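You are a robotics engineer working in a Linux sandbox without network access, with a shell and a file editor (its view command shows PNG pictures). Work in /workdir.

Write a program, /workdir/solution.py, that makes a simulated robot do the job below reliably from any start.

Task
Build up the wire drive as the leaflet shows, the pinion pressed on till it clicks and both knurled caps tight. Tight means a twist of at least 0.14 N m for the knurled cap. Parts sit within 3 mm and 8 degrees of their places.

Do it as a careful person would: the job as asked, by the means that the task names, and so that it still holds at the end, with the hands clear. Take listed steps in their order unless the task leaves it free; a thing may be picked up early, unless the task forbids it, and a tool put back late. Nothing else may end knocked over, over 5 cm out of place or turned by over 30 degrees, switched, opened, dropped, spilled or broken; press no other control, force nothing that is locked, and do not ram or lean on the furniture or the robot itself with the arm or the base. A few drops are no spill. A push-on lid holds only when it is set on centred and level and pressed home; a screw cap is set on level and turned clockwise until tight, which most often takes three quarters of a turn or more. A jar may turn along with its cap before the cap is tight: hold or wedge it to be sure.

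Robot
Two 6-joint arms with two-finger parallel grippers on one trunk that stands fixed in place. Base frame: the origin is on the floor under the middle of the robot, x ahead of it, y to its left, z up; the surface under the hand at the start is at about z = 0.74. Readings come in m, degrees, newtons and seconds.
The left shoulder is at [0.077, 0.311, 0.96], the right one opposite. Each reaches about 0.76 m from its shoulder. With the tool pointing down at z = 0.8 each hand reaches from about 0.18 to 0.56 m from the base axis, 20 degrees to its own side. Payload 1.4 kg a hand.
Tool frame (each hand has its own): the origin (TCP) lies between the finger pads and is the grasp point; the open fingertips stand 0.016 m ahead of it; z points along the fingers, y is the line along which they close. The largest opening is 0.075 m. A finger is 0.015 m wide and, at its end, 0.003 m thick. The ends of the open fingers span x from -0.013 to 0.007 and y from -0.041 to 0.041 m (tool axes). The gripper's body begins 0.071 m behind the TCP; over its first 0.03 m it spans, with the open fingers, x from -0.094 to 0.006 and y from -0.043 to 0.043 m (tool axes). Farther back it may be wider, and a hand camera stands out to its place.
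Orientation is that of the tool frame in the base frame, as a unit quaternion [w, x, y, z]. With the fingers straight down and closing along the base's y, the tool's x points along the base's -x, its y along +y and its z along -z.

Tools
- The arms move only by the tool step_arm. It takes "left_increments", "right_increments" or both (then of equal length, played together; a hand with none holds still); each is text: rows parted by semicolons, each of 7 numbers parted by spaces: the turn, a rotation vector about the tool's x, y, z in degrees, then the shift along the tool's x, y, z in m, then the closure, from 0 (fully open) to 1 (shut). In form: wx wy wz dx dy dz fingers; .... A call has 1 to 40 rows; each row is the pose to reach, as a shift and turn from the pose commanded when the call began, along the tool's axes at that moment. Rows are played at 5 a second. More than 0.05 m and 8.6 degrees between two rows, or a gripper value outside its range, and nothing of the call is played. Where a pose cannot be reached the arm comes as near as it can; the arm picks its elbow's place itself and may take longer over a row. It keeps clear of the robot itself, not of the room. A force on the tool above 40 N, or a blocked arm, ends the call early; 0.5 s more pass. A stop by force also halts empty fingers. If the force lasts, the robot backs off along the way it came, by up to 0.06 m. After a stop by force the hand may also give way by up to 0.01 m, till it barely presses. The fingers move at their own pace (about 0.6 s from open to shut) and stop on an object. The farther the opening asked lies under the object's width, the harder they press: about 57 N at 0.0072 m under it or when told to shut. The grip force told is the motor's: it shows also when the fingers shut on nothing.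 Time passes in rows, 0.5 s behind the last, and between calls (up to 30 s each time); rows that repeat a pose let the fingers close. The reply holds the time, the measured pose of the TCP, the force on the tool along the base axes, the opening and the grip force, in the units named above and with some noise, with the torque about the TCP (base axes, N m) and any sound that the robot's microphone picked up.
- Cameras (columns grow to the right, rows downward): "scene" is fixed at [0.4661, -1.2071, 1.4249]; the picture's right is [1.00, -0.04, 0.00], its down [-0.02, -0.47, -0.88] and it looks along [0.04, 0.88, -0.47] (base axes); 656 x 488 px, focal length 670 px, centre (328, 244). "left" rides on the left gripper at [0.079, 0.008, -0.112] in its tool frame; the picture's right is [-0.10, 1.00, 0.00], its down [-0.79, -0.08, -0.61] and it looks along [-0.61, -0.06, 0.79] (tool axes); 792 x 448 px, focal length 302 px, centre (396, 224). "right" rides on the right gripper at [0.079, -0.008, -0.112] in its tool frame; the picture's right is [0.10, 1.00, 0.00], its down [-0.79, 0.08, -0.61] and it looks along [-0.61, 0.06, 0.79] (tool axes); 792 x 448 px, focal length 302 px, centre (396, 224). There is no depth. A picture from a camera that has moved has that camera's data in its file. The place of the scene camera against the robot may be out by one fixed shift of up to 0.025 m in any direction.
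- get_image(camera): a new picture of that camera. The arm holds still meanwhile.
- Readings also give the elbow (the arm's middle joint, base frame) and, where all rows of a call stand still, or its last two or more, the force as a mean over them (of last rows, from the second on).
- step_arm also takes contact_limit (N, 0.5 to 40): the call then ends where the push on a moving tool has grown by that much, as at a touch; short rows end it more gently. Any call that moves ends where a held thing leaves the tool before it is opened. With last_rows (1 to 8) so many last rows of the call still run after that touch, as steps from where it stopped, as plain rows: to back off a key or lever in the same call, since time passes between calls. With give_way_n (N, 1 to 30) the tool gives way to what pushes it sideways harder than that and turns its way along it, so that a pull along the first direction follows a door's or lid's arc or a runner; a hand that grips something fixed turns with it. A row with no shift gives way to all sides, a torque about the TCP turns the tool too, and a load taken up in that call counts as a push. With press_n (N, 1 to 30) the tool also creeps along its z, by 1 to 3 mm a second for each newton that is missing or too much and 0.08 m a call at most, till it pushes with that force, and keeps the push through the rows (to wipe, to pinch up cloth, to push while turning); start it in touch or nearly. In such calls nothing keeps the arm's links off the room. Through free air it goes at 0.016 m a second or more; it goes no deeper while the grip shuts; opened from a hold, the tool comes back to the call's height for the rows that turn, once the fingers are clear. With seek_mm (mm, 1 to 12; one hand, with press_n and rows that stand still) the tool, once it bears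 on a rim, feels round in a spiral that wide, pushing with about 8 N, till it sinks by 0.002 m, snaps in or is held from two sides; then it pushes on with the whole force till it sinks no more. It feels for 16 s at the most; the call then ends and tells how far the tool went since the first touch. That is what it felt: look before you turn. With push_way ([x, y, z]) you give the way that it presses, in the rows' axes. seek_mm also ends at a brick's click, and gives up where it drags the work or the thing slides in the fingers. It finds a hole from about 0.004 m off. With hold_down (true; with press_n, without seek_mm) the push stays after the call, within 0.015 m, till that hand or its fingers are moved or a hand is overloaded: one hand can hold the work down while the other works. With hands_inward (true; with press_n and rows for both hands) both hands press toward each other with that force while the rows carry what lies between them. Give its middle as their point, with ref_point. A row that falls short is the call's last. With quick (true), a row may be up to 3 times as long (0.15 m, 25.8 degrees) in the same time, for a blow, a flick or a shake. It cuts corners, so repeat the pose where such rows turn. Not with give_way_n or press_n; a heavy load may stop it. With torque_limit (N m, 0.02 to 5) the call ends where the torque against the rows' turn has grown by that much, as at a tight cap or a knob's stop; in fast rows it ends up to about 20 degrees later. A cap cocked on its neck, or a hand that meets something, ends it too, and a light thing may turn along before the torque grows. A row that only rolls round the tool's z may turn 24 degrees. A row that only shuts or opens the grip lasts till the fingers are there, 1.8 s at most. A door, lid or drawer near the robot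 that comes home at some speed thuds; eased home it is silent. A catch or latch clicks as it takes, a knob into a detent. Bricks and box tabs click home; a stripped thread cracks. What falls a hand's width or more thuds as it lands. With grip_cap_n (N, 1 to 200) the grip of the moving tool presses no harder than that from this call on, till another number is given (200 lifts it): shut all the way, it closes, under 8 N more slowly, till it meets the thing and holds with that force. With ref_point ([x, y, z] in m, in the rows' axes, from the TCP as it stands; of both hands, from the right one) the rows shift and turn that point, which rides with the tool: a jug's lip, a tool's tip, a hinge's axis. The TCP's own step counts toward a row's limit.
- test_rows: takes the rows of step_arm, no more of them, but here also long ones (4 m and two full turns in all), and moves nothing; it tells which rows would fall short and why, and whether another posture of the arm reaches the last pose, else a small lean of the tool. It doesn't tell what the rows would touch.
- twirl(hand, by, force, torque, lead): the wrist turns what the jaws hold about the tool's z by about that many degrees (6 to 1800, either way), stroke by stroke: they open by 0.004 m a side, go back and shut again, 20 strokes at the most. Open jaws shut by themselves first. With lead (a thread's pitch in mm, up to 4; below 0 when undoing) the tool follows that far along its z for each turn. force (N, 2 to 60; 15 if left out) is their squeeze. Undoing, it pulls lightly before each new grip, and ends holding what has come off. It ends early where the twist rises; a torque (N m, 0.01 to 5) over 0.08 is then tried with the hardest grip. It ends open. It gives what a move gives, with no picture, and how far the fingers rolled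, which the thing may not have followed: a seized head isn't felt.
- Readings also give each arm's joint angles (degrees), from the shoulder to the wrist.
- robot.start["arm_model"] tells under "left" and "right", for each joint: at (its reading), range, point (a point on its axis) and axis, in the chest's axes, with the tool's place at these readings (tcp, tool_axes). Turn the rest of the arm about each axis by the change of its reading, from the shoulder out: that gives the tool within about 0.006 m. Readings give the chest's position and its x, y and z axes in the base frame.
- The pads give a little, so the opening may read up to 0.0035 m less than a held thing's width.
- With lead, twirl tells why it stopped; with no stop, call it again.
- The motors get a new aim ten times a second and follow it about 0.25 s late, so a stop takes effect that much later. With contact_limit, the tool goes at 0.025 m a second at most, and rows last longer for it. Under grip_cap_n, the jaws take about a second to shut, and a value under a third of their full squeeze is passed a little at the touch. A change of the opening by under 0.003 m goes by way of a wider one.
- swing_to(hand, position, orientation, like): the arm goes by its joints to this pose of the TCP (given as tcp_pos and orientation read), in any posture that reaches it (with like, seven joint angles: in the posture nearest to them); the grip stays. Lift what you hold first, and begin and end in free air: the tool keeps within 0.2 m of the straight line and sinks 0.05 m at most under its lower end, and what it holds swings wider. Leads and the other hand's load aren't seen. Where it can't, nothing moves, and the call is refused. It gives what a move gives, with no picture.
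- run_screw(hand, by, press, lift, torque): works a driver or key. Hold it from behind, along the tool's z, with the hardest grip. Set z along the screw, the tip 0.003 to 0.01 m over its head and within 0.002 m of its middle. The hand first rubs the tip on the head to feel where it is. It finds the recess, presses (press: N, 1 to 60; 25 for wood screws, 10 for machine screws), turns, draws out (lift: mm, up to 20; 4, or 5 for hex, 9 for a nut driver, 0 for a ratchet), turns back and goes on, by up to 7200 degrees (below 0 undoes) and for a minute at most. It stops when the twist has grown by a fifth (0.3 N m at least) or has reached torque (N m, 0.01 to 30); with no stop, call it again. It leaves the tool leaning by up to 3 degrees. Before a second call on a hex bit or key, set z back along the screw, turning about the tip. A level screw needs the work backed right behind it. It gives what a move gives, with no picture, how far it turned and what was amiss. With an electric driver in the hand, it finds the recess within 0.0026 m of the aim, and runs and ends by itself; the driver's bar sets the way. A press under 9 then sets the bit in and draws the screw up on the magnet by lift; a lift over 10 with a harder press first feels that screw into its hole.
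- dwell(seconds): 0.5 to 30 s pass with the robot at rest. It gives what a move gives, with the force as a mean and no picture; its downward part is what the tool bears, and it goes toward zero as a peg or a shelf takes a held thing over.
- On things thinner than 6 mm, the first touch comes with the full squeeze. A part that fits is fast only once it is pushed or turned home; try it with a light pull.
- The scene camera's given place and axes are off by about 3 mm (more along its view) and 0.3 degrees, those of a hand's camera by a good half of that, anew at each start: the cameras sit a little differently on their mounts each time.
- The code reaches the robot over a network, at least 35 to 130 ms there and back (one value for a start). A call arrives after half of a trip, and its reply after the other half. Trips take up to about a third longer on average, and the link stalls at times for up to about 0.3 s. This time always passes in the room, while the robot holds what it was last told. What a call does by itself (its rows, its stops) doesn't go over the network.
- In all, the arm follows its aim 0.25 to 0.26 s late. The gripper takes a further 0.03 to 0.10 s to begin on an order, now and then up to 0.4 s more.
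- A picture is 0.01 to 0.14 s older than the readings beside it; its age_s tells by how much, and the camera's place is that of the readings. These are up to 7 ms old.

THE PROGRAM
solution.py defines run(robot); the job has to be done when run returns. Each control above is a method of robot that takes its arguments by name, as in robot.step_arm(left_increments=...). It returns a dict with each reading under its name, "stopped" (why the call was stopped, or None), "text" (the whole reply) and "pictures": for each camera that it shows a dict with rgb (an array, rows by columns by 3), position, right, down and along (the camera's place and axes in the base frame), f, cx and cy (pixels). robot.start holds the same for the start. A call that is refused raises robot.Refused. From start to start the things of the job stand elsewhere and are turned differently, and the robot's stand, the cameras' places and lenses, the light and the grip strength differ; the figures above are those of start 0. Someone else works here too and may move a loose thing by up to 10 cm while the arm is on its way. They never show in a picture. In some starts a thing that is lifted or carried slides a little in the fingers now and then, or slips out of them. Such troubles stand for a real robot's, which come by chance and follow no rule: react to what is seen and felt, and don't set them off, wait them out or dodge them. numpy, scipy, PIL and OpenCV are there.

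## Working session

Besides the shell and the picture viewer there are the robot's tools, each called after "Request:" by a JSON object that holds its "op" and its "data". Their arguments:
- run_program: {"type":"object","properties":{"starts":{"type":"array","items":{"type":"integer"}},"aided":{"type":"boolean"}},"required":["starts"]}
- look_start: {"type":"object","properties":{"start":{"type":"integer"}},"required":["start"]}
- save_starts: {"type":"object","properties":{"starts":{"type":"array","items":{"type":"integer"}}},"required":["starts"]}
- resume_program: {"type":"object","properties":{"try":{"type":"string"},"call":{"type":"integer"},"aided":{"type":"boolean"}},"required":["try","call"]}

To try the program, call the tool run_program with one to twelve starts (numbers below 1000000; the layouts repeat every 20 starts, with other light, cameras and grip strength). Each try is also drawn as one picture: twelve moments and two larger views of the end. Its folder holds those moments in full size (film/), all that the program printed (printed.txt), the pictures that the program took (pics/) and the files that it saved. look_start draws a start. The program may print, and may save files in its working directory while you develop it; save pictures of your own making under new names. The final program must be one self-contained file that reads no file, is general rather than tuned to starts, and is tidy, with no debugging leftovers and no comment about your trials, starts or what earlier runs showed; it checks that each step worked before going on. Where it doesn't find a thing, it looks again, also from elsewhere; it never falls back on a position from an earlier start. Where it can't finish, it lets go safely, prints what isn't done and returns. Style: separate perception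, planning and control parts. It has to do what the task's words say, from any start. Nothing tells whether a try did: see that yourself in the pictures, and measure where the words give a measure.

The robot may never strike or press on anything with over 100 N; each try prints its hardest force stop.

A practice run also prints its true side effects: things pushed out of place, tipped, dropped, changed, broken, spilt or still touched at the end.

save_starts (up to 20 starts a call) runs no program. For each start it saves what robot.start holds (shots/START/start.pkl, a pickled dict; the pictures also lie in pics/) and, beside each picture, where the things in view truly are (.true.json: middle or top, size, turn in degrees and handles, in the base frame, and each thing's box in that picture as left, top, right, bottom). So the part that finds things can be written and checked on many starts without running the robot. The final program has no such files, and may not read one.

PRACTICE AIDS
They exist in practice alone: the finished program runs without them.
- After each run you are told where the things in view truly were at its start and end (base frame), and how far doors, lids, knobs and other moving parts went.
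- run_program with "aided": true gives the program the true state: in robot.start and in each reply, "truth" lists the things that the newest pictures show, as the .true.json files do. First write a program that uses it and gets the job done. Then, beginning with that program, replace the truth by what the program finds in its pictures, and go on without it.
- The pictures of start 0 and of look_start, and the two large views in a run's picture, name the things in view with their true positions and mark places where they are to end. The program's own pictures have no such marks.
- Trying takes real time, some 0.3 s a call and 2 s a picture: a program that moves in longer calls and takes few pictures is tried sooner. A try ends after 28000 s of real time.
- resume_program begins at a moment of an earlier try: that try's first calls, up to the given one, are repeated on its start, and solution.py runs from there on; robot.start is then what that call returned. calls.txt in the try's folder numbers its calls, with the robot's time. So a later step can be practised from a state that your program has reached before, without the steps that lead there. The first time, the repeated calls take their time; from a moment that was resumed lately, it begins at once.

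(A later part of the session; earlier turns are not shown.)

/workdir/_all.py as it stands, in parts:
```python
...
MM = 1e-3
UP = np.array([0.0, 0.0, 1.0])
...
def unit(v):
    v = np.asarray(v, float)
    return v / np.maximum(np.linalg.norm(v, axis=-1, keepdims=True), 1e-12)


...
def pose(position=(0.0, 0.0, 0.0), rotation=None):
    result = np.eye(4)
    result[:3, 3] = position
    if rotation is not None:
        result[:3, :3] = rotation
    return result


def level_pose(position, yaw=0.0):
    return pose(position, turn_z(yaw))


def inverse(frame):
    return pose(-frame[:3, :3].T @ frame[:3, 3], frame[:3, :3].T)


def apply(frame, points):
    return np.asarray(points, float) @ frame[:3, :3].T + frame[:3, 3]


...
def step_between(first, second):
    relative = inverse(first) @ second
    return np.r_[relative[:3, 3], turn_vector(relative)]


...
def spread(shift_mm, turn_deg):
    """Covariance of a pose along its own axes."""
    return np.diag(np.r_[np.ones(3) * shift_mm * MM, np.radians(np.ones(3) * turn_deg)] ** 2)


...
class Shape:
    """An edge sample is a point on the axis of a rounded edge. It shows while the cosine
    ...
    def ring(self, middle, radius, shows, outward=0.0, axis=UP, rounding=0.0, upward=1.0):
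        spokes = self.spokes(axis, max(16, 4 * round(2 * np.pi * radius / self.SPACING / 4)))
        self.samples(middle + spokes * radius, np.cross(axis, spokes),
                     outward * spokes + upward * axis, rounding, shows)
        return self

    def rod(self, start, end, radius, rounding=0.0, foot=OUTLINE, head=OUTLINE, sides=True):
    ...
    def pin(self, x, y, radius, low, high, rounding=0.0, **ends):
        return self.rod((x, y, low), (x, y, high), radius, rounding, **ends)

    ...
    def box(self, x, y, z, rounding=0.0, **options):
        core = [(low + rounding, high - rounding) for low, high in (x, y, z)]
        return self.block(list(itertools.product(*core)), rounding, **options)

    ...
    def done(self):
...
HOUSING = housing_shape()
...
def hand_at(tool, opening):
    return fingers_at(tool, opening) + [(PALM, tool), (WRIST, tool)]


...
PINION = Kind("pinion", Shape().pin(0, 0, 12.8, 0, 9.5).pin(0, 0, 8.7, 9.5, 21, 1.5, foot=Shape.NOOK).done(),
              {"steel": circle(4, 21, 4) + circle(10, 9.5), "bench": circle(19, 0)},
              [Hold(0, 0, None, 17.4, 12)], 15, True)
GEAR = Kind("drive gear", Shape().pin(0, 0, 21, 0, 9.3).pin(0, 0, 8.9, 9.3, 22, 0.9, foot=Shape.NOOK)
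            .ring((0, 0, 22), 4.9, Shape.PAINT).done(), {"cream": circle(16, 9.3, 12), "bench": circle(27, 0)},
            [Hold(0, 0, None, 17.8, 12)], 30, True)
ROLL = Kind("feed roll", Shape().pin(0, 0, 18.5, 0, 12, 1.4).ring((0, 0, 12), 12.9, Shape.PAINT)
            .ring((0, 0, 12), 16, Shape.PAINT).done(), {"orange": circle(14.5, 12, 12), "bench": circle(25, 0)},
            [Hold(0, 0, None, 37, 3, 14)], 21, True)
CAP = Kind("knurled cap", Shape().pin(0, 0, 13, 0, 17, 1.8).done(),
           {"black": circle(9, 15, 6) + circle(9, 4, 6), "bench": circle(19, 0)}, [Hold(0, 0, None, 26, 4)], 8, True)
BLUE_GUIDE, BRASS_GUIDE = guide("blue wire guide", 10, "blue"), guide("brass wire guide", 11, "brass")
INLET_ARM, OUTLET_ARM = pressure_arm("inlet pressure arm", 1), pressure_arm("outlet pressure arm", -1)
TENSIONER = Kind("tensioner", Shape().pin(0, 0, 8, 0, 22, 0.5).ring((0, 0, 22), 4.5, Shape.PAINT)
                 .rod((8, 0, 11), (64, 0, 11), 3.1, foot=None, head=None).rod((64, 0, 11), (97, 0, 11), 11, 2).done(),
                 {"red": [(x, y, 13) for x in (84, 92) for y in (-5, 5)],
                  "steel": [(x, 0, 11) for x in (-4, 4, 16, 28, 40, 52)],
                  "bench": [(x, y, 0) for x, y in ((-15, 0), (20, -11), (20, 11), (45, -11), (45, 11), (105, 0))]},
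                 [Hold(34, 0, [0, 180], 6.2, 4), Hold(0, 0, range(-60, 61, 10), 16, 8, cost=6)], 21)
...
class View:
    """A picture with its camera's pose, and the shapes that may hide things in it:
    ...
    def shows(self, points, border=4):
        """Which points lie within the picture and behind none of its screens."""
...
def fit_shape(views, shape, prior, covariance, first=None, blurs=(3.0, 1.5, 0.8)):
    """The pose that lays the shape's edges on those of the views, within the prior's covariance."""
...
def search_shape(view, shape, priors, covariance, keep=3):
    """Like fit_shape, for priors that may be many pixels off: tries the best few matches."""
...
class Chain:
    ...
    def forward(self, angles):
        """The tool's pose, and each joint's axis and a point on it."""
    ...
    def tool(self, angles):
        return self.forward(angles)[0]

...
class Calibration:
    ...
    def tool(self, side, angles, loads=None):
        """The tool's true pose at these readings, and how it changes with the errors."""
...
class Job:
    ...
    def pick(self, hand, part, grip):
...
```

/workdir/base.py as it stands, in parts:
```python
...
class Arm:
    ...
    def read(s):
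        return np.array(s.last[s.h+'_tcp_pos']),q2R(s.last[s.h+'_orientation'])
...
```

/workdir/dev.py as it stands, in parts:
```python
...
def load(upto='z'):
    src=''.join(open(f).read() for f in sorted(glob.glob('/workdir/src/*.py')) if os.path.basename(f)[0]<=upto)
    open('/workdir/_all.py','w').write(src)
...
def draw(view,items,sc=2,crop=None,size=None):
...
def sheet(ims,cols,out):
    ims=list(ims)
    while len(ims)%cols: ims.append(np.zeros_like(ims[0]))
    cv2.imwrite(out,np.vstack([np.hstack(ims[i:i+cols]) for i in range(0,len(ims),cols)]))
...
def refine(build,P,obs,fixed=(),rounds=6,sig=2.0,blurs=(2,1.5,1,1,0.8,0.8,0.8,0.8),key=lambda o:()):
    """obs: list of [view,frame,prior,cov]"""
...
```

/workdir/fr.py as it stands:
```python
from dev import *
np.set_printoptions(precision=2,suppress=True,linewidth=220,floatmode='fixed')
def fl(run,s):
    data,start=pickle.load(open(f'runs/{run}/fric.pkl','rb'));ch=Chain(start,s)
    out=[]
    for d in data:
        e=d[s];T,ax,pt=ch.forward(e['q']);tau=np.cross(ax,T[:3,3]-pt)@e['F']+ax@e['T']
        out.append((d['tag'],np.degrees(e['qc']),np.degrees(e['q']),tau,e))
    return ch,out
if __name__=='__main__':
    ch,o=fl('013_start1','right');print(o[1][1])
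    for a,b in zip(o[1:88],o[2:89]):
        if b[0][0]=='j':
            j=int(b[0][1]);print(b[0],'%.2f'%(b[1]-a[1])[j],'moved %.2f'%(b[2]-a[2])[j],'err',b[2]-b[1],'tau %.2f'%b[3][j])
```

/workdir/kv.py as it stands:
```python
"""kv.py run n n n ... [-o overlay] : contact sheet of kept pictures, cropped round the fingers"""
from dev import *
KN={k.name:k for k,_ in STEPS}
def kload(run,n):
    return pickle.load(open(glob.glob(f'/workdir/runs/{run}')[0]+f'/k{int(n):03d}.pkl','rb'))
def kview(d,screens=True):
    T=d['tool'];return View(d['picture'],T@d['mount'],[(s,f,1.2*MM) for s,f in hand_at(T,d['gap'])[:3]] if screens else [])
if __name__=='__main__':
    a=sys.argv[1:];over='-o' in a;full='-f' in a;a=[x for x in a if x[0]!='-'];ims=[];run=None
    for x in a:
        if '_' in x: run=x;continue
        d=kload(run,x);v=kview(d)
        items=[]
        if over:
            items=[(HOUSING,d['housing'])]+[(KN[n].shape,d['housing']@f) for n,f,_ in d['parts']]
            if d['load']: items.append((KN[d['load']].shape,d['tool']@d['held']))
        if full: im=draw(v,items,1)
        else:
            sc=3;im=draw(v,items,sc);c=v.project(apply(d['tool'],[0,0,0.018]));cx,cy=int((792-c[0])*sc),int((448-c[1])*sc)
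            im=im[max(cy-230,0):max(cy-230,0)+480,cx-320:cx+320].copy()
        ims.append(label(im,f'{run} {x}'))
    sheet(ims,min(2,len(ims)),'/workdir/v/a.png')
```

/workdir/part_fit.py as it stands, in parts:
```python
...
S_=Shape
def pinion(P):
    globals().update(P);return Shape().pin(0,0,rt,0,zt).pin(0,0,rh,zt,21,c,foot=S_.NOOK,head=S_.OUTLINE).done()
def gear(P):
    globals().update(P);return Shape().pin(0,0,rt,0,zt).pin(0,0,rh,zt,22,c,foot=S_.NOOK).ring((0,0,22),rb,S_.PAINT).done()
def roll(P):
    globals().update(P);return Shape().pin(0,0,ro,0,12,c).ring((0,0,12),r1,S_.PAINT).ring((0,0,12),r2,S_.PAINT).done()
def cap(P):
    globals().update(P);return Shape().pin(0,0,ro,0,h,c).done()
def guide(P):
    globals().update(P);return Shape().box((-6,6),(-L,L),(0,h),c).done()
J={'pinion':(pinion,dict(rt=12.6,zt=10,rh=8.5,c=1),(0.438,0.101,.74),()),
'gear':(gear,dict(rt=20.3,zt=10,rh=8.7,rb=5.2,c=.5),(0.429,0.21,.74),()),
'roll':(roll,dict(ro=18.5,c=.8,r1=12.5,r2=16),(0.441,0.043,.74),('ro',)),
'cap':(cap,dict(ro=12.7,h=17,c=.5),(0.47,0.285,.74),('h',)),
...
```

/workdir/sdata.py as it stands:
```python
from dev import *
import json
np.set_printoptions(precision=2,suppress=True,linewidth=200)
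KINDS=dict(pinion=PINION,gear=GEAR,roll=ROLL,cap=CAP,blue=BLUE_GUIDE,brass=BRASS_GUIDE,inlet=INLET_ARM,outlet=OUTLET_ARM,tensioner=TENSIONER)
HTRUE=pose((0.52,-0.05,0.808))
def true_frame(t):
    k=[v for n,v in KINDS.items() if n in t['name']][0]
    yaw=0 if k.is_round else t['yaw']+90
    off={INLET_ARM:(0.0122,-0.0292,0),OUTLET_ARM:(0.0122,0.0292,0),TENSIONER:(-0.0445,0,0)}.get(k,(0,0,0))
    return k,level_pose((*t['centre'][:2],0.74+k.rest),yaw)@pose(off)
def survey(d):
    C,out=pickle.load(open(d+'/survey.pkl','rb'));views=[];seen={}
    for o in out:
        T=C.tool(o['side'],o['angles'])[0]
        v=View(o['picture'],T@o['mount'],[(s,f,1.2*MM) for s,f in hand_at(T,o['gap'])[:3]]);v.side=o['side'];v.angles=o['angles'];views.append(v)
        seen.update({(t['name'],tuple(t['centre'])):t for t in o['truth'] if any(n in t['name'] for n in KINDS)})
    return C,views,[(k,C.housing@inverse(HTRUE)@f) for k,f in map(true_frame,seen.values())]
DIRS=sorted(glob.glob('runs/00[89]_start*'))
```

```bash
cd /workdir; cat > t5.py <<'E'
from fr import *
for run in ('013_start1','013_start14'):
  for s in ('right','left'):
    ch,o=fl(run,s)
    E=lambda x:(ch.tool(np.radians(x[2]))[:3,3]-ch.tool(np.radians(x[1]))[:3,3])*1e3
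    print(run,s)
    for tag in ('j','rand','z12','z8','z4','z0','z-4'):
        e=np.array([E(x) for x in o if x[0].startswith(tag) and (tag=='j' or x[0]==tag)]);q=np.array([x[2]-x[1] for x in o if x[0].startswith(tag) and (tag=='j' or x[0]==tag)])
        print('  %5s'%tag,e.mean(0),e.std(0),q.mean(0),q.std(0))
    print('  holds',[np.round(E(b)-E(a),1).tolist() for a,b in zip(o,o[1:]) if b[0]=='hold'])
ch,o=fl('013_start1','left')
for x in o:
    if x[0] in('to','press','lift'): print(x[0],(ch.tool(np.radians(x[2]))[:3,3]*1e3),(ch.tool(np.radians(x[1]))[2,3]*1e3).round(),x[2]-x[1],x[3],x[4]['F'])
E
python t5.py
```

```text
013_start1 right
      j [-0.56  0.26 -0.57] [0.57 0.56 0.95] [ 0.09  0.04  0.04  0.04  0.08 -0.09] [0.05 0.15 0.33 0.24 0.11 0.16]
   rand [-0.58 -0.15 -0.71] [0.75 0.66 1.43] [ 0.04 -0.09  0.30 -0.15  0.06 -0.04] [0.09 0.22 0.36 0.31 0.22 0.22]
    z12 [-0.28 -0.91 -1.30] [0.53 0.40 1.80] [-0.09 -0.14  0.53 -0.34 -0.12 -0.21] [0.04 0.19 0.26 0.20 0.05 0.10]
     z8 [-0.85 -1.22  0.23] [0.68 0.55 1.62] [-0.08 -0.15  0.15  0.20 -0.08 -0.22] [0.04 0.14 0.41 0.24 0.06 0.11]
     z4 [-0.84 -1.24  0.80] [0.50 0.46 1.18] [-0.10 -0.12 -0.03  0.38 -0.11 -0.22] [0.05 0.15 0.28 0.16 0.05 0.09]
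     z0 [-1.29 -1.14  0.86] [0.55 0.43 0.96] [-0.06 -0.18  0.05  0.40 -0.10 -0.21] [0.05 0.13 0.21 0.12 0.05 0.07]
    z-4 [-0.94 -1.03  1.19] [0.45 0.36 0.61] [-0.07 -0.19  0.01  0.36 -0.10 -0.22] [0.04 0.14 0.17 0.07 0.02 0.05]
  holds [[-0.0, 0.1, 0.1], [-0.0, 0.1, -0.0], [-0.0, 0.1, -0.0], [-0.0, -0.0, 0.1], [-0.1, 0.1, 0.3], [-0.2, -0.2, -0.5], [0.0, 0.0, 0.0], [-0.1, -0.4, 0.4]]
013_start1 left
      j [-0.04  0.15  0.01] [0.56 0.49 0.72] [-0.05  0.06 -0.12  0.15 -0.08  0.06] [0.06 0.11 0.19 0.22 0.13 0.11]
   rand [-0.17  0.08  0.09] [0.75 0.63 1.23] [-0.04  0.04 -0.13  0.20 -0.06  0.09] [0.08 0.17 0.24 0.24 0.14 0.19]
    z12 [ 1.40 -1.01 -1.60] [0.68 0.61 0.90] [ 0.00  0.62 -0.70  0.34 -0.32  0.05] [0.07 0.24 0.29 0.15 0.13 0.10]
     z8 [ 0.78 -0.94  0.40] [0.63 0.68 0.94] [-0.01  0.42 -0.87  0.78 -0.33  0.02] [0.08 0.19 0.18 0.07 0.11 0.12]
     z4 [ 0.33 -0.84  1.04] [0.68 0.44 0.61] [-0.01  0.31 -0.86  0.92 -0.32  0.03] [0.05 0.15 0.20 0.10 0.11 0.11]
     z0 [ 0.21 -0.69  1.13] [0.42 0.43 0.72] [-0.03  0.24 -0.77  0.86 -0.33  0.01] [0.05 0.14 0.20 0.13 0.11 0.10]
    z-4 [ 0.13 -0.83  1.01] [0.68 0.52 0.56] [-0.01  0.25 -0.77  0.89 -0.31  0.03] [0.07 0.15 0.21 0.10 0.12 0.11]
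  holds [[0.0, -0.0, 0.1], [0.1, -0.0, 0.0], [-0.0, -0.1, 0.0], [-0.0, -0.1, -0.1], [0.0, -0.0, 0.2], [0.1, 0.0, 0.1], [-0.1, 0.1, -0.2], [-0.1, 0.0, -0.2]]
013_start14 right
      j [ 0.05 -0.08 -0.05] [0.68 0.68 1.19] [-0.07  0.05 -0.09  0.08 -0.16  0.04] [0.07 0.17 0.32 0.21 0.11 0.13]
   rand [ 0.02 -0.56 -0.07] [0.78 0.69 1.34] [-0.11 -0.01  0.03  0.03 -0.15  0.06] [0.07 0.19 0.39 0.28 0.19 0.20]
    z12 [ 0.58 -0.55 -0.48] [0.59 0.38 1.97] [-0.15  0.04  0.05 -0.12 -0.27 -0.19] [0.03 0.25 0.40 0.25 0.06 0.10]
     z8 [-0.62 -0.99  0.38] [0.45 0.31 1.58] [-0.14  0.03 -0.21  0.45 -0.27 -0.19] [0.04 0.21 0.29 0.22 0.05 0.09]
     z4 [-1.21 -1.45 -0.32] [0.40 0.38 1.18] [-0.15 -0.04  0.05  0.38 -0.25 -0.16] [0.04 0.21 0.39 0.31 0.06 0.10]
     z0 [-0.79 -1.17  0.53] [0.40 0.34 0.99] [-0.14 -0.04 -0.12  0.44 -0.26 -0.16] [0.05 0.20 0.27 0.22 0.03 0.08]
    z-4 [-0.93 -1.14  0.80] [0.53 0.43 1.34] [-0.13 -0.07 -0.13  0.49 -0.25 -0.15] [0.04 0.17 0.25 0.18 0.06 0.08]
  holds [[-0.1, 0.5, -0.1], [0.2, 0.4, -0.1], [-0.0, 0.2, 0.2], [0.0, 0.0, 0.0], [-0.1, -0.1, -0.2], [-0.3, -0.1, -0.4], [0.0, 0.1, 0.2], [-0.4, -0.6, 0.2]]
013_start14 left
      j [0.09 0.23 0.33] [0.67 0.53 0.77] [ 0.02 -0.05  0.01 -0.03  0.11 -0.10] [0.06 0.12 0.25 0.25 0.11 0.15]
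   rand [-0.06 -0.12  0.32] [0.79 0.57 1.21] [ 0.05 -0.06  0.03 -0.00  0.10 -0.04] [0.07 0.19 0.30 0.30 0.15 0.19]
    z12 [ 0.78 -0.78 -2.50] [0.38 0.69 1.04] [ 0.10  0.22  0.27 -0.61 -0.03 -0.21] [0.09 0.15 0.16 0.13 0.05 0.12]
     z8 [ 0.01 -0.49 -0.41] [0.59 0.65 1.00] [ 0.06  0.06 -0.02  0.00 -0.05 -0.20] [0.08 0.11 0.16 0.14 0.06 0.12]
     z4 [ 0.02 -0.28  0.76] [0.46 0.53 0.73] [ 0.03 -0.06 -0.07  0.11 -0.06 -0.21] [0.07 0.06 0.15 0.17 0.06 0.11]
     z0 [ 0.11 -0.23  1.06] [0.44 0.32 0.64] [ 0.03 -0.06 -0.14  0.18 -0.03 -0.19] [0.04 0.10 0.15 0.12 0.09 0.12]
    z-4 [ 0.13 -0.24  1.07] [0.38 0.40 0.76] [ 0.03 -0.07 -0.13  0.16 -0.04 -0.20] [0.05 0.10 0.18 0.17 0.04 0.10]
  holds [[-0.0, -0.1, -0.1], [-0.1, -0.0, -0.1], [-0.1, -0.0, -0.1], [0.1, -0.3, 0.1], [0.0, -0.0, 0.0], [0.0, 0.0, 0.0], [-0.2, -0.1, 0.2], [-0.1, -0.0, -0.1]]
to [550.80 299.10 780.60] 780.0 [-0.02  0.26 -0.79  0.87 -0.37 -0.04] [-0.11 -0.17  0.01  0.08  0.03  0.01] [-0.40  0.20  0.60]
press [550.40 299.40 774.60] 775.0 [-0.06  0.31 -0.61  0.64 -0.39 -0.07] [ 0.26 -0.52 -0.20  0.01 -0.12  0.03] [-0.40 -0.50  1.30]
press [550.10 298.90 773.00] 773.0 [ 0.01  0.20 -0.52  0.66 -0.36 -0.02] [ 0.27 -0.46 -0.33 -0.12 -0.08 -0.01] [ 0.20 -0.50  0.90]
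press [549.80 298.80 770.40] 771.0 [ 0.02  0.28 -0.55  0.72 -0.35 -0.00] [ 0.25  0.03  0.50  0.38 -0.13 -0.01] [-1.80 -0.40  0.70]
press [549.40 299.40 768.50] 769.0 [-0.06  0.20 -0.42  0.68 -0.39 -0.07] [-0.06 -0.35  0.15  0.21  0.02  0.00] [-1.40  0.10  1.30]
press [549.80 299.00 765.80] 767.0 [-0.00  0.36 -0.53  0.63 -0.36 -0.03] [ 0.01  0.02  0.41  0.31 -0.01 -0.00] [-1.50  0.00  0.60]
press [549.90 298.50 765.10] 765.0 [ 0.06  0.15 -0.45  0.65 -0.36 -0.08] [-0.48 -0.54 -0.41 -0.13  0.13 -0.09] [0.40 1.10 1.10]
press [549.90 299.20 763.50] 763.0 [-0.03  0.09 -0.46  0.71 -0.38 -0.05] [-0.05 -0.59 -0.36 -0.09  0.02 -0.00] [0.10 0.10 1.30]
press [549.60 298.90 761.10] 761.0 [ 0.01  0.15 -0.50  0.81 -0.36 -0.02] [-0.04 -0.20  0.30  0.28  0.02 -0.02] [-1.60  0.10  1.10]
press [550.40 299.20 760.00] 759.0 [-0.03  0.11 -0.64  0.87 -0.38 -0.05] [-0.05 -0.65 -0.54 -0.21 -0.00  0.01] [0.60 0.10 1.20]
press [549.90 298.40 757.60] 757.0 [ 0.07  0.07 -0.46  0.73 -0.35 -0.07] [-0.20 -0.41 -0.10  0.04  0.03 -0.04] [-0.50  0.50  1.10]
press [549.50 298.60 755.30] 755.0 [ 0.05  0.04 -0.32  0.61 -0.34  0.02] [-0.08 -0.18  0.23  0.24  0.01 -0.02] [-1.20  0.20  1.00]
press [550.10 298.60 753.80] 753.0 [ 0.05  0.08 -0.53  0.79 -0.37 -0.09] [ 0.47 -0.65  0.16  0.30 -0.14 -0.00] [-2.00 -0.90  2.30]
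press [550.00 299.10 753.40] 751.0 [-0.02 -0.16 -0.52  1.03 -0.37 -0.04] [-0.01 -2.28 -0.03  0.57 -0.02  0.02] [-5.00  0.00  7.00]
press [549.90 299.00 753.20] 749.0 [-0.00 -0.43 -0.52  1.29 -0.36 -0.03] [-0.15 -3.20  0.05  0.87  0.04 -0.00] [-7.30  0.30 10.00]
press [549.70 298.80 752.40] 747.0 [ 0.02 -0.58 -0.62  1.65 -0.38 -0.12] [-0.07 -4.54 -0.46  0.87  0.02 -0.03] [-8.30  0.20 13.40]
press [549.60 298.70 751.90] 745.0 [ 0.03 -0.81 -0.61  1.87 -0.37 -0.10] [ 0.10 -6.66 -1.40  0.75 -0.05  0.02] [-9.40 -0.20 18.50]
press [549.50 298.90 751.50] 743.0 [ 0.01 -0.94 -0.90  2.52 -0.36 -0.02] [ 0.01 -7.93 -1.87  0.73 -0.06  0.03] [-10.50   0.00  21.60]
press [549.40 298.70 751.00] 741.0 [ 0.08 -1.11 -1.07  2.99 -0.21  0.02] [ 0.13 -9.91 -2.44  0.87 -0.06  0.05] [-12.60  -0.30  26.90]
lift [549.50 298.90 751.30] 743.0 [ 0.05 -0.85 -1.09  2.75 -0.22 -0.01] [-0.09 -8.62 -2.59  0.42  0.04 -0.02] [-9.20  0.20 22.60]
lift [549.60 299.20 751.80] 745.0 [ 0.01 -0.61 -1.11  2.54 -0.21  0.07] [ 0.51 -7.29 -2.07  0.44 -0.18  0.03] [-8.30 -1.00 19.30]
lift [549.80 298.70 752.40] 747.0 [ 0.08 -0.51 -0.81  1.88 -0.18  0.13] [ 0.16 -5.71 -1.96  0.11 -0.03  0.04] [-5.20 -0.40 14.60]
lift [550.00 298.60 752.90] 749.0 [ 0.09 -0.32 -0.70  1.47 -0.21  0.03] [-0.40 -5.12 -2.08 -0.13  0.13 -0.02] [-3.40  0.80 12.60]
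lift [550.00 299.50 753.20] 751.0 [-0.02 -0.08 -0.67  1.21 -0.23  0.04] [ 0.36 -3.95 -1.21  0.16 -0.11  0.01] [-4.20 -0.70 10.30]
lift [550.10 299.40 753.60] 753.0 [-0.01  0.16 -0.68  0.97 -0.23  0.05] [ 0.21 -2.19 -0.66  0.09 -0.05  0.05] [-2.40 -0.50  5.70]
lift [550.30 299.90 754.10] 755.0 [-0.08  0.40 -0.71  0.77 -0.29 -0.12] [ 0.38 -1.95 -0.98 -0.22 -0.13  0.04] [-0.70 -0.80  4.40]
lift [550.30 299.50 754.80] 757.0 [-0.02  0.58 -0.68  0.56 -0.26 -0.07] [ 0.01  0.16  0.36  0.18 -0.01 -0.01] [-1.10  0.00  0.00]
lift [550.60 299.30 755.50] 759.0 [ 0.00  0.80 -0.75  0.40 -0.25 -0.05] [ 0.14  0.64  0.32  0.05 -0.03 -0.04] [ 0.20 -0.20 -1.50]
lift [551.10 299.30 757.30] 761.0 [ 0.00  0.86 -0.76  0.24 -0.25 -0.05] [-0.12  0.67  0.52  0.18  0.01 -0.02] [-0.50  0.30 -1.30]
lift [551.50 299.20 760.40] 763.0 [-0.03  0.66 -0.57  0.00 -0.38 -0.05] [ 0.22  0.56  0.35  0.09 -0.08  0.00] [-0.10 -0.40 -1.20]
lift [551.40 299.10 763.60] 765.0 [ 0.03  0.48 -0.56  0.18 -0.24 -0.03] [-0.22 -0.43 -0.85 -0.54  0.07  0.00] [ 2.20  0.40 -0.10]
lift [550.90 299.50 763.70] 767.0 [-0.07  0.70 -0.49 -0.00 -0.40 -0.08] [-0.27  0.46  0.42  0.20  0.11 -0.05] [-0.50  0.60 -0.70]
lift [550.80 299.50 766.80] 769.0 [-0.07  0.53 -0.48  0.15 -0.40 -0.08] [-0.27  0.81  0.30  0.00  0.07  0.01] [ 0.70  0.50 -2.00]
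lift [550.70 299.30 769.10] 771.0 [-0.04  0.48 -0.46  0.18 -0.38 -0.06] [ 0.38  0.28 -0.27 -0.29 -0.12  0.04] [ 1.60 -0.80 -1.30]
```

```bash
cd /workdir; cat > t5.py <<'E'
from fr import *
ch,o=fl('013_start14','left')
for x in o:
    if x[0] in('press','lift') and ch.tool(np.radians(x[2]))[2,3]<0.765:
        s=step_between(ch.tool(np.radians(x[1])),ch.tool(np.radians(x[2])))
        print(x[0][0],(ch.tool(np.radians(x[2]))[:3,3]*1e3),(ch.tool(np.radians(x[1]))[2,3]*1e3).round(),(x[2]-x[1])[1:4],x[3][1:4],x[4]['F'],x[4]['T'])
print(ch.forward(np.radians(x[2]))[2]*1e3)
for run in ('013_start1','013_start14'):
  for s in ('right','left'):
    ch,o=fl(run,s);o=[x for x in o if x[0][0] in 'jr']
    e=np.array([x[2]-x[1] for x in o]);t=np.array([x[3] for x in o])
    print([ '%.2f/%.2f'%(np.polyfit(e[:,j],t[:,j],1)[0],np.corrcoef(e[:,j],t[:,j])[0,1]) for j in range(6)],t.std(0))
E
python t5.py
```

```text
p [550.70 299.80 764.90] 765.0 [ 0.13 -0.21  0.06] [0.04 0.12 0.09] [-0.30  0.40  0.10] [ 0.01  0.03 -0.01]
p [550.90 299.80 762.50] 763.0 [ 0.27 -0.42  0.24] [-0.24  0.11  0.18] [-0.90  0.40  1.00] [-0.03  0.05  0.03]
p [551.00 299.80 760.90] 761.0 [ 0.18 -0.31  0.11] [-0.48 -0.15  0.04] [-0.50 -1.80  1.30] [-0.01  0.03  0.03]
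p [550.90 299.80 760.40] 759.0 [-0.04 -0.32  0.34] [-2.78 -1.21 -0.12] [-1.60  0.80  6.70] [-0.01  0.06 -0.01]
p [550.50 299.70 759.90] 757.0 [-0.31 -0.22  0.51] [-4.18 -1.91 -0.24] [-2.10 -0.10 10.00] [ 0.01  0.10 -0.04]
p [550.50 299.90 759.40] 755.0 [-0.52 -0.25  0.75] [-5.03 -2.17 -0.20] [-3.00  0.10 12.20] [-0.02  0.11  0.02]
p [550.30 299.90 759.00] 753.0 [-0.77 -0.21  0.97] [-6.42 -2.62 -0.16] [-4.40  0.60 15.80] [-0.01  0.13  0.01]
p [550.30 299.60 758.50] 751.0 [-0.93 -0.39  1.41] [-6.62 -1.55  0.67] [-8.90 -0.70 18.10] [ 0.02  0.10 -0.03]
p [550.40 300.40 757.80] 749.0 [-1.09 -0.44  1.63] [-8.34 -2.49  0.43] [-9.20 -0.40 21.90] [0.01 0.10 0.00]
p [550.30 300.40 757.30] 747.0 [-1.20 -0.78  2.32] [-9.42 -2.54  0.72] [-11.40   0.10  25.20] [-0.02  0.12 -0.01]
l [550.00 299.70 757.50] 749.0 [-1.00 -0.65  1.99] [-9.15 -3.03  0.33] [-8.80 -0.60 23.70] [0.00 0.21 0.01]
l [550.10 300.00 758.20] 751.0 [-0.87 -0.47  1.54] [-8.38 -3.50 -0.25] [-5.40 -0.40 20.50] [-0.04  0.17  0.01]
l [550.40 299.30 758.90] 753.0 [-0.69 -0.40  1.18] [-7.17 -3.01 -0.23] [-4.60 -0.10 17.50] [ 0.02  0.14 -0.03]
l [550.40 299.90 759.20] 755.0 [-0.45 -0.36  0.91] [-5.42 -2.04 -0.01] [-4.40 -0.30 13.60] [0.02 0.09 0.02]
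l [550.70 300.50 759.90] 757.0 [-0.22 -0.44  0.75] [-4.14 -1.84 -0.18] [-2.20 -0.30 10.00] [0.00 0.13 0.03]
l [550.70 300.30 760.40] 759.0 [-0.08 -0.25  0.31] [-3.33 -1.76 -0.35] [-0.70  0.20  7.60] [ 0.01  0.11 -0.02]
l [550.80 299.70 761.10] 761.0 [ 0.06 -0.09 -0.10] [-1.83 -0.80 -0.09] [-1.10  0.40  4.40] [ 0.02  0.02 -0.02]
l [550.90 299.70 761.50] 763.0 [ 0.29 -0.08 -0.34] [-1.03 -0.95 -0.41] [ 1.30 -0.30  1.70] [0.02 0.03 0.02]
l [551.10 299.20 761.80] 765.0 [ 0.55 -0.10 -0.58] [ 0.25 -0.18 -0.22] [ 1.20 -0.20 -1.10] [-0.02 -0.03  0.01]
l [551.50 299.60 763.70] 767.0 [ 0.63 -0.23 -0.53] [0.30 0.19 0.03] [-0.10  0.10 -0.70] [-0.02 -0.05 -0.01]
[[  60.06  299.99  919.10]
 [  80.03  299.95  960.00]
 [ 262.67  299.92 1150.62]
 [ 468.43  299.93 1004.74]
 [ 539.88  299.97  960.72]
 [ 523.53  299.87  910.35]]
['0.70/0.17', '0.35/0.16', '-0.41/-0.21', '0.25/0.13', '0.01/0.01', '0.03/0.18'] [0.31 0.43 0.71 0.57 0.10 0.03]
['-0.28/-0.08', '0.56/0.25', '-0.39/-0.16', '0.08/0.05', '0.05/0.09', '0.03/0.13'] [0.25 0.31 0.53 0.36 0.09 0.03]
['0.23/0.06', '0.16/0.07', '-0.23/-0.13', '-0.02/-0.01', '0.06/0.10', '-0.01/-0.05'] [0.27 0.40 0.65 0.52 0.09 0.03]
['0.27/0.08', '0.22/0.10', '-0.19/-0.09', '0.03/0.02', '0.02/0.03', '0.01/0.04'] [0.23 0.34 0.55 0.37 0.08 0.03]
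```

```bash
cd /workdir; cat > hdata.py <<'E'
"""collect views in the true frame (camera by housing fit), with true part poses"""
from kv import *
from sdata import KINDS,HTRUE
def tframe(t):
    k=[v for n,v in KINDS.items() if n in t['name']][0]
    yaw=0 if k.is_round else t['yaw']+90
    off={INLET_ARM:(0.0122,-0.0292),OUTLET_ARM:(0.0122,0.0292),TENSIONER:(-0.0445,0)}.get(k,(0,0))
    half={PINION:10.3,GEAR:11,ROLL:6,CAP:8.3,BLUE_GUIDE:8.7,BRASS_GUIDE:8.7,INLET_ARM:16.3,OUTLET_ARM:16.3,TENSIONER:11}[k]
    return k,level_pose(t['centre'],yaw)@pose((*off,-half*MM))
def tparts(d):
    return [(*tframe(t),t.get('tilt',0)) for t in d['truth'] or () if any(n in t['name'] for n in KINDS)]
if __name__=='__main__':
    out=[]
    for run in sys.argv[1:]:
        for f in sorted(glob.glob(f'runs/{run}/k*.pkl')):
            d=pickle.load(open(f,'rb'))
            if d['housing'] is None: continue
            P=tparts(d);T=HTRUE@inverse(d['housing'])@d['tool']
            sc=[(s,g,1.2*MM) for s,g in hand_at(T,d['gap'])[:3]]+[(k.shape,g,2*MM) for k,g,_ in P]
            v=View(d['picture'],T@d['mount'],sc);fit=search_shape(v,HOUSING,[HTRUE],spread(3,1))
            if fit.score<0.72 or fit.count<200: continue
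            T=HTRUE@inverse(fit.frame)@T
            out.append(dict(file=f,tool=T,score=fit.score,count=fit.count))
        print(run,len(out))
    old=pickle.load(open('hdata.pkl','rb')) if os.path.exists('hdata.pkl') else []
    pickle.dump([o for o in old if o['file'] not in {x['file'] for x in out}]+out,open('hdata.pkl','wb'))
def hload(pick=lambda d,o:True):
    for o in pickle.load(open('hdata.pkl','rb')):
        d=pickle.load(open(o['file'],'rb'))
        if pick(d,o):
            d['tool']=T=o['tool'];d['file']=o['file']
            yield d,View(d['picture'],T@d['mount'],[(s,g,1.2*MM) for s,g in hand_at(T,d['gap'])[:3]])
E
export OMP_NUM_THREADS=1 OPENBLAS_NUM_THREADS=1; time python hdata.py 012_start1 012_start3 012_start9 012_start11
cat > t6.py <<'E'
from hdata import *
np.set_printoptions(precision=2,suppress=True,linewidth=200)
R={}
for d,v in hload():
    P=tparts(d)
    for i,(k,g,tilt) in enumerate(P):
        held=d['load']==k.name and np.linalg.norm((d['tool']@d['held']-g)[:3,3])<0.012
        dist=np.linalg.norm((g-v.camera)[:3,3])
        if tilt>2 or dist>0.3 or not(held or g[2,3]<0.76): continue
        w=View(d['picture'],v.camera,v.screens+[(HOUSING,HTRUE,0)]*(not held))
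        f=fit_shape([w],k.shape,g,spread(4,1.0))
        if f.count<25 or f.score<0.4: continue
        e=(f.frame-g)[:3,3]*1e3;ray=unit((g-v.camera)[:3,3]);side=unit(np.cross(UP,ray))
        R.setdefault((k.name,held),[]).append([e@ray,e@side,e@np.cross(ray,side),f.score,dist])
for k,r in sorted(R.items()): r=np.array(r);print(k,len(r),np.median(r,0),r.std(0)[:3])
E
time python t6.py
```

```text
Still running in the background as job /tmp/bash_jobs.1000/c070fcaff960 (pid 3450).
```

```bash
cd /tmp/bash_jobs.1000/c070fcaff960; cat stdout stderr
```

```text
012_start1 139
012_start3 264
012_start9 332
012_start11 356
('blue wire guide', False) 6 [-0.73  0.02  0.07  0.89  0.23] [0.89 0.17 0.14]
('blue wire guide', np.True_) 21 [0.64 0.16 0.32 0.86 0.15] [1.21 0.27 0.3 ]
('brass wire guide', False) 38 [-1.2  -0.17  0.41  0.89  0.3 ] [0.51 0.13 0.21]
('brass wire guide', np.True_) 2 [-0.48 -0.07 -0.24  0.73  0.15] [0.84 0.25 0.14]
('drive gear', False) 19 [-5.31  0.08  0.68  0.76  0.28] [1.76 0.55 1.13]
('drive gear', np.True_) 63 [-3.66  0.02 -0.46  0.75  0.15] [0.85 0.35 0.35]
('feed roll', False) 31 [-0.26  0.37  0.69  0.82  0.28] [1.49 0.76 0.54]
('feed roll', np.True_) 52 [-0.65  0.09 -0.01  0.69  0.15] [1.21 0.33 0.34]
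('inlet pressure arm', False) 5 [ 0.75  0.79 -0.48  0.81  0.28] [0.6  0.29 0.23]
('inlet pressure arm', np.True_) 19 [ 0.59  0.11 -0.43  0.73  0.16] [0.62 0.39 0.51]
('knurled cap', False) 11 [-1.25  0.45 -0.42  0.92  0.23] [1.38 0.49 0.72]
('knurled cap', np.True_) 23 [-1.06 -0.   -0.74  0.78  0.15] [1.31 0.46 0.45]
('outlet pressure arm', False) 2 [ 0.91  0.17 -0.71  0.82  0.26] [0.4  0.41 0.22]
('outlet pressure arm', np.True_) 1 [ 0.95 -0.47 -0.15  0.69  0.16] [0. 0. 0.]
('pinion', False) 5 [-2.93 -0.43 -0.34  0.58  0.26] [2.52 0.33 0.71]
('pinion', np.True_) 28 [-4.35 -0.13 -0.81  0.64  0.16] [1.89 0.51 0.58]
('tensioner', False) 8 [ 1.93  0.17 -0.7   0.67  0.25] [0.94 0.34 0.31]
('tensioner', np.True_) 8 [ 1.68 -0.02 -0.03  0.81  0.16] [0.56 0.46 0.44]

real	14m2.978s
user	12m45.056s
sys	0m10.756s

real	0m17.871s
user	0m15.951s
sys	0m1.288s
```

```bash
cd /workdir; cat > pfit.py <<'E'
from hdata import *
np.set_printoptions(precision=2,suppress=True,linewidth=200)
S=Shape
def obs_of(kinds,far=0.26):
    obs=[]
    for d,v in hload():
        P=tparts(d)
        for i,(k,g,tilt) in enumerate(P):
            if k not in kinds: continue
            held=d['load']==k.name and np.linalg.norm((d['tool']@d['held']-g)[:3,3])<0.012
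            dist=np.linalg.norm((g-v.camera)[:3,3])
            if tilt>3 or dist>far or not(held or g[2,3]<0.76): continue
            w=View(d['picture'],v.camera,v.screens+[(HOUSING,HTRUE,0)]*(not held))
            if w.shows(apply(g,k.shape.cloud)).mean()<0.5: continue
            obs.append([w,g,g,spread(0.4,(0.3+0.7*tilt,0.3+0.7*tilt,0.4)),held,k,d['file']])
    return obs
def report(sh,obs,key=lambda o:()):
    R={}
    for o in obs:
        v,g=o[0],o[2];f=fit_shape([v],sh(*key(o)),g,spread(4,1.0));e=(f.frame-g)[:3,3]*1e3;ray=unit((g-v.camera)[:3,3]);side=unit(np.cross(UP,ray))
        R.setdefault((o[6].split('/')[1][-7:] if o[4] else 'bench'),[]).append([e@ray,e@side,e@np.cross(ray,side),f.score])
    for k,r in sorted(R.items()): r=np.array(r);print('  ',k,len(r),np.mean(r,0),r.std(0)[:3])
def toothed(P):
    globals().update(P)
    s=Shape().pin(0,0,rt,0,zt,head=None,foot=None).ring((0,0,zt),ra,S.OUTLINE,1.0).ring((0,0,z0),rb,S.OUTLINE,1.0,upward=-1.0)
    s.pin(0,0,rh,zt,h,c,foot=S.NOOK)
    if 'bore' in P: s.ring((0,0,h),bore,S.PAINT)
    return s.done()
def roll(P):
    globals().update(P);return Shape().pin(0,0,ro,z0,h,c).ring((0,0,h),r1,S.PAINT).ring((0,0,h),r2,S.PAINT).done()
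def cap(P):
    globals().update(P);return Shape().pin(0,0,ro,z0,h,c).done()
def guide(P,L):
    globals().update(P);return Shape().box((-w,w),(-L-dl,L+dl),(0,h),c).box((-3,3),(-7,7),(-7,0),bare=lambda m:m[2]>-1).done()
def tens(P):
    globals().update(P)
    return Shape().pin(0,0,re,z0,h,c).ring((0,0,h),bore,S.PAINT).rod((8,0,zr),(x1,0,zr),rr,foot=None,head=None).rod((x1,0,zr),(x2,0,zr),rk,ck).done()
J={'gear':([GEAR],toothed,dict(rt=21,ra=21,rb=21,z0=0,zt=9,rh=9,h=22,c=.9,bore=5.2),('z0',)),
'pinion':([PINION],toothed,dict(rt=13.3,ra=13,rb=13,z0=0,zt=9,rh=9,h=21,c=1.5),('z0',)),
'roll':([ROLL],roll,dict(ro=18.5,z0=0,h=12,c=1.4,r1=12.9,r2=16),()),
'cap':([CAP],cap,dict(ro=13,z0=0,h=17,c=1.8),()),
'guide':([BLUE_GUIDE,BRASS_GUIDE],guide,dict(w=6,dl=0,h=24.5,c=1.4),()),
'tens':([TENSIONER],tens,dict(re=8,z0=0,h=22,c=.5,bore=4.5,zr=11,x1=64,x2=97,rr=3.1,rk=11,ck=2),())}
if __name__=='__main__':
  ims=[]
  for n in sys.argv[1:]:
    kinds,b,P,fx=J[n];obs=obs_of(kinds);key=(lambda o:(10 if o[5] is BLUE_GUIDE else 11,)) if n=='guide' else (lambda o:())
    P=refine(b,P,obs,fixed=fx,rounds=5,sig=1,key=key);print(n,P);report(lambda *a:b(P,*a),obs,key)
    ims+=[draw(o[0],[(b(P,*key(o)),o[1])],5,'all',(256,240)) for o in obs[::max(1,len(obs)//5)][:5]]
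  sheet(ims,5,'v/a.png')
E
export OMP_NUM_THREADS=1 OPENBLAS_NUM_THREADS=1; time timeout 550 python pfit.py gear pinion roll cap guide tens
```

```text
score 0.797 0.617
gear {'rt': 21.94, 'ra': 21.82, 'rb': 21.82, 'z0': 0.0, 'zt': 8.91, 'rh': 9.15, 'h': 22.01, 'c': 1.18, 'bore': 5.04}
   _start1 18 [ 0.08 -0.12  0.04  0.79] [0.42 0.28 0.3 ]
   _start3 23 [ 0.03  0.04 -0.07  0.79] [0.39 0.26 0.24]
   _start9 27 [-0.2   0.12 -0.07  0.83] [0.36 0.49 0.44]
   bench 5 [ 0.11 -0.44 -0.83  0.75] [1.7  0.6  0.44]
score 0.63 0.336
pinion {'rt': 13.81, 'ra': 13.81, 'rb': 13.82, 'z0': 0.0, 'zt': 8.75, 'rh': 9.15, 'h': 20.74, 'c': 1.87}
   _start1 11 [-2.77 -0.   -0.2   0.66] [0.7  0.31 0.29]
   _start3 12 [-2.84 -0.01 -0.39  0.65] [2.15 0.33 0.27]
   _start9 8 [-2.38  0.41 -0.23  0.61] [1.6  0.37 0.84]
   bench 3 [-2.23 -0.06 -0.07  0.6 ] [2.59 0.4  0.4 ]
   start11 9 [-2.56  0.18 -0.3   0.65] [1.62 0.34 0.37]
score 0.687 0.44
roll {'ro': 18.56, 'z0': -0.33, 'h': 12.03, 'c': 1.65, 'r1': 12.79, 'r2': 15.87}
   _start1 25 [-0.35  0.08  0.06  0.67] [1.51 0.36 0.26]
   _start3 23 [-0.12  0.28 -0.11  0.69] [1.36 0.29 0.38]
   _start9 9 [-0.13  0.   -0.05  0.76] [0.3  0.31 0.35]
   bench 11 [0.5  0.51 0.13 0.64] [2.35 0.6  0.33]
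score 0.757 0.138
cap {'ro': 13.09, 'z0': -0.49, 'h': 16.16, 'c': 1.21}
   _start1 11 [0.18 0.01 0.01 0.81] [1.36 0.31 0.32]
   _start3 17 [-0.5  -0.21 -0.27  0.77] [1.31 0.49 0.45]
   bench 7 [-0.03  0.5   0.14  0.88] [0.69 0.44 0.73]
score 0.789 0.529
guide {'w': 5.95, 'dl': -0.09, 'h': 24.7, 'c': 1.02}
   _start1 13 [0.23 0.02 0.17 0.86] [0.66 0.29 0.3 ]
   _start3 11 [-0.01  0.09  0.07  0.74] [0.66 0.34 0.31]
   bench 8 [ 0.9  -0.09  0.03  0.78] [1.27 0.19 0.17]
score 0.824 0.716
tens {'re': 7.93, 'z0': 0.22, 'h': 21.1, 'c': -0.46, 'bore': 4.18, 'zr': 10.77, 'x1': 63.7, 'x2': 96.45, 'rr': 2.89, 'rk': 10.68, 'ck': 2.73}
   _start1 9 [-0.2   0.    0.    0.82] [0.34 0.43 0.55]
   bench 2 [ 0.62  0.4  -0.21  0.81] [0.04 0.58 0.24]
real	0m39.408s
user	0m38.153s
sys	0m1.560s
```

View /workdir/v/a.png

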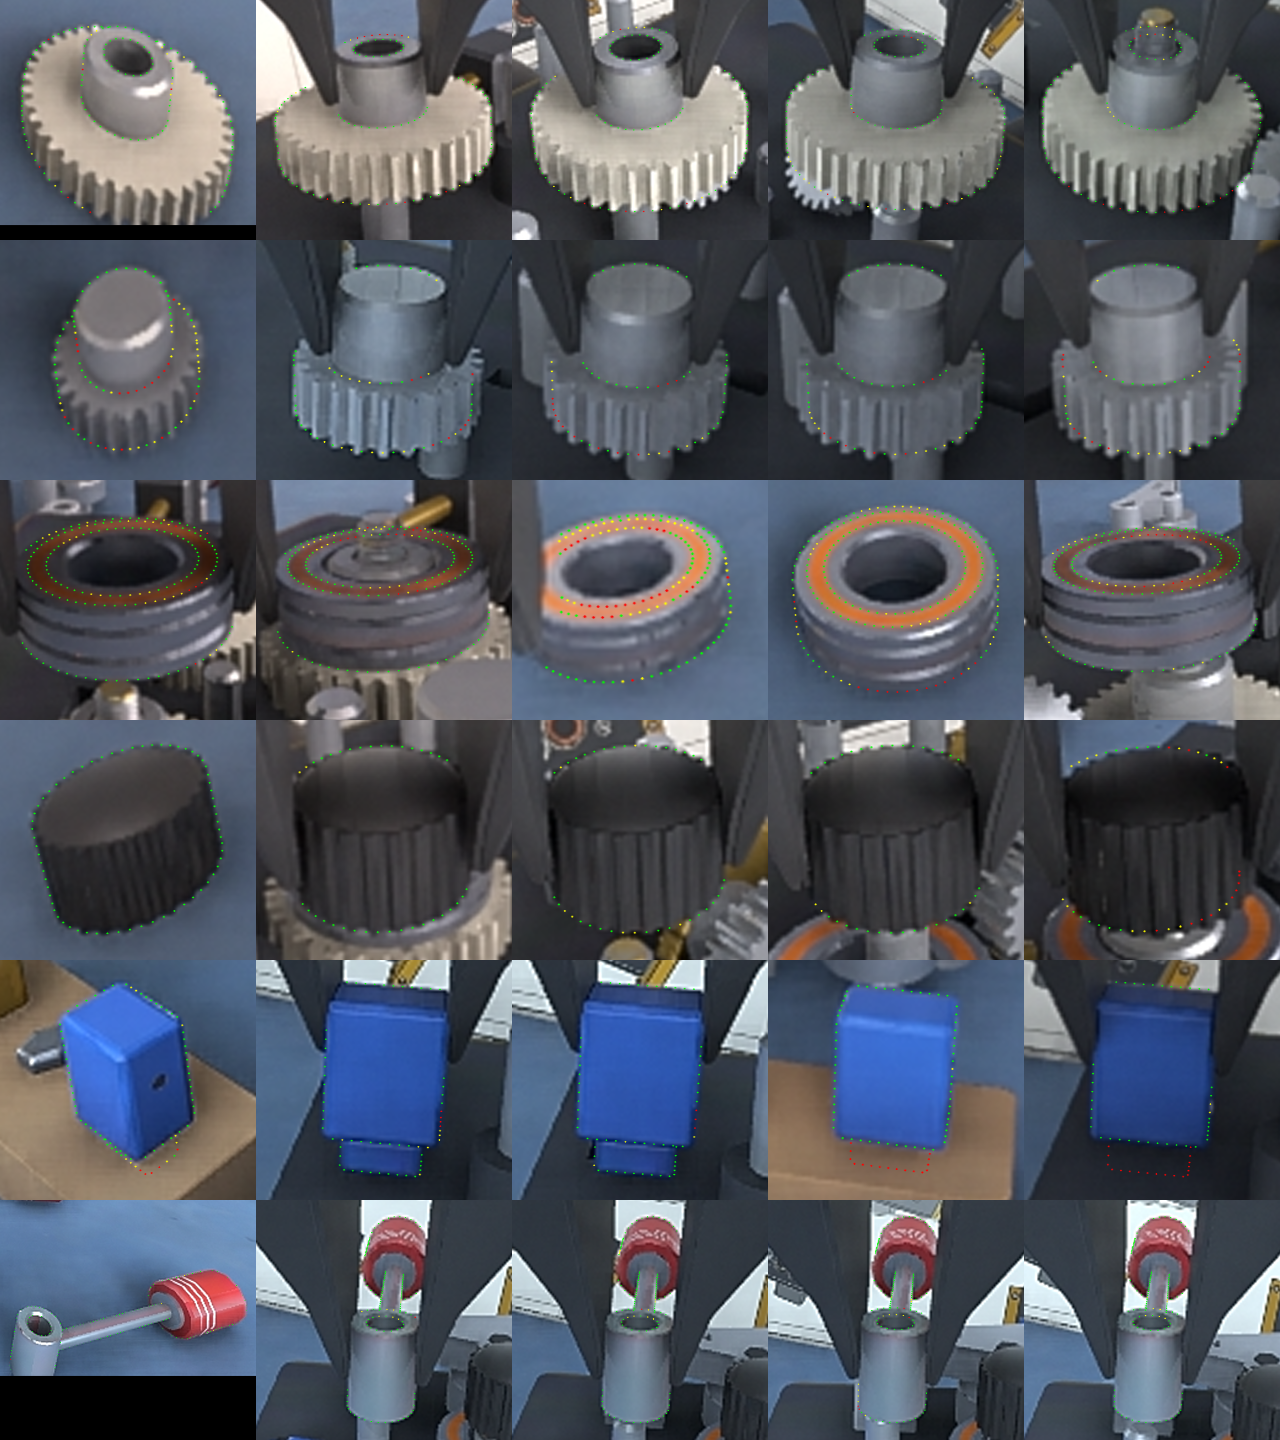

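```bash
cd /workdir; python - <<'E'
s=open('pfit.py').read()
s=s.replace("if __name__==",'''def pinion(P):
    globals().update(P)
    s=Shape().pin(0,0,rt,0,zt,head=None,foot=None).ring((0,0,zt),ra,S.OUTLINE,1.0).ring((0,0,z0),rb,S.OUTLINE,1.0,upward=-1.0)
    return s.pin(0,0,rh,zt,h-c,foot=None,head=None).ring((0,0,h),r1,S.PAINT).done()
def roll(P):
    globals().update(P);return Shape().pin(0,0,ro,z0,h,c).ring((0,0,h),r1,S.PAINT).ring((0,0,h),r2,S.PAINT).ring((0,0,zb),r3,S.PAINT).done()
def cap(P):
    globals().update(P);return Shape().pin(0,0,ro,z0,h,c,head=S.CREASE).done()
J['pinion']=([PINION],pinion,dict(rt=15,ra=14.8,rb=14.8,z0=0,zt=9,rh=9,h=21,c=1.2,r1=8.2),('z0','c'))
J['roll']=([ROLL],roll,dict(ro=18.5,z0=0,h=12,c=1.4,r1=12.8,r2=15.9,r3=9.4,zb=11),())
J['cap']=([CAP],cap,dict(ro=13,z0=-.3,h=16.2,c=0.5),())
J['tens']=([TENSIONER],tens,dict(re=8,z0=0,h=21.5,c=.3,bore=4.3,zr=11,x1=64,x2=96.5,rr=3,rk=11,ck=2.5),('c',))
if __name__==''').replace("spread(4,1.0)","spread(4,(0.3+o[3][3,3]**.5*57,)*2+(1,))")
open('pfit.py','w').write(s)
E
export OMP_NUM_THREADS=1 OPENBLAS_NUM_THREADS=1; time timeout 550 python pfit.py pinion roll cap tens
```

```text
score 0.8 0.546
pinion {'rt': 14.63, 'ra': 14.58, 'rb': 14.54, 'z0': 0.0, 'zt': 8.32, 'rh': 8.98, 'h': 20.84, 'c': 1.2, 'r1': 7.97}
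   _start1 11 [ 0.29  0.16 -0.04  0.85] [0.37 0.29 0.26]
   _start3 12 [-0.1   0.36 -0.14  0.84] [0.21 0.31 0.19]
   _start9 8 [-0.75  0.25 -0.02  0.79] [0.55 0.56 1.13]
   bench 3 [-0.45 -0.04  0.02  0.71] [1.36 0.43 0.29]
   start11 9 [-0.1  -0.06 -0.21  0.82] [0.42 0.18 0.26]
score 0.689 0.45
roll {'ro': 18.55, 'z0': -0.35, 'h': 11.98, 'c': 1.51, 'r1': 12.81, 'r2': 15.89, 'r3': 9.28, 'zb': 11.36}
   _start1 25 [-0.05  0.11  0.14  0.67] [0.62 0.33 0.28]
   _start3 23 [ 0.11  0.29 -0.1   0.7 ] [0.34 0.29 0.43]
   _start9 9 [-0.04  0.03 -0.01  0.75] [0.32 0.31 0.35]
   bench 11 [ 0.03  0.6  -0.04  0.69] [1.74 1.02 0.3 ]
score 0.735 0.325
cap {'ro': 13.0, 'z0': -0.1, 'h': 15.67, 'c': 0.18}
   _start1 11 [ 0.54 -0.01  0.14  0.76] [0.89 0.34 0.33]
   _start3 17 [-0.2  -0.18 -0.16  0.75] [1.28 0.49 0.45]
   bench 7 [0.22 0.56 0.27 0.79] [1.8  0.41 0.72]
score 0.813 0.699
tens {'re': 7.99, 'z0': -0.11, 'h': 21.27, 'c': 0.3, 'bore': 4.21, 'zr': 10.67, 'x1': 64.42, 'x2': 96.37, 'rr': 2.9, 'rk': 10.75, 'ck': 2.54}
   _start1 9 [-0.53  0.05 -0.03  0.81] [0.59 0.47 0.59]
   bench 2 [ 0.36  0.37 -0.17  0.79] [0.5  0.58 0.28]
real	0m22.967s
user	0m21.914s
sys	0m1.244s
```

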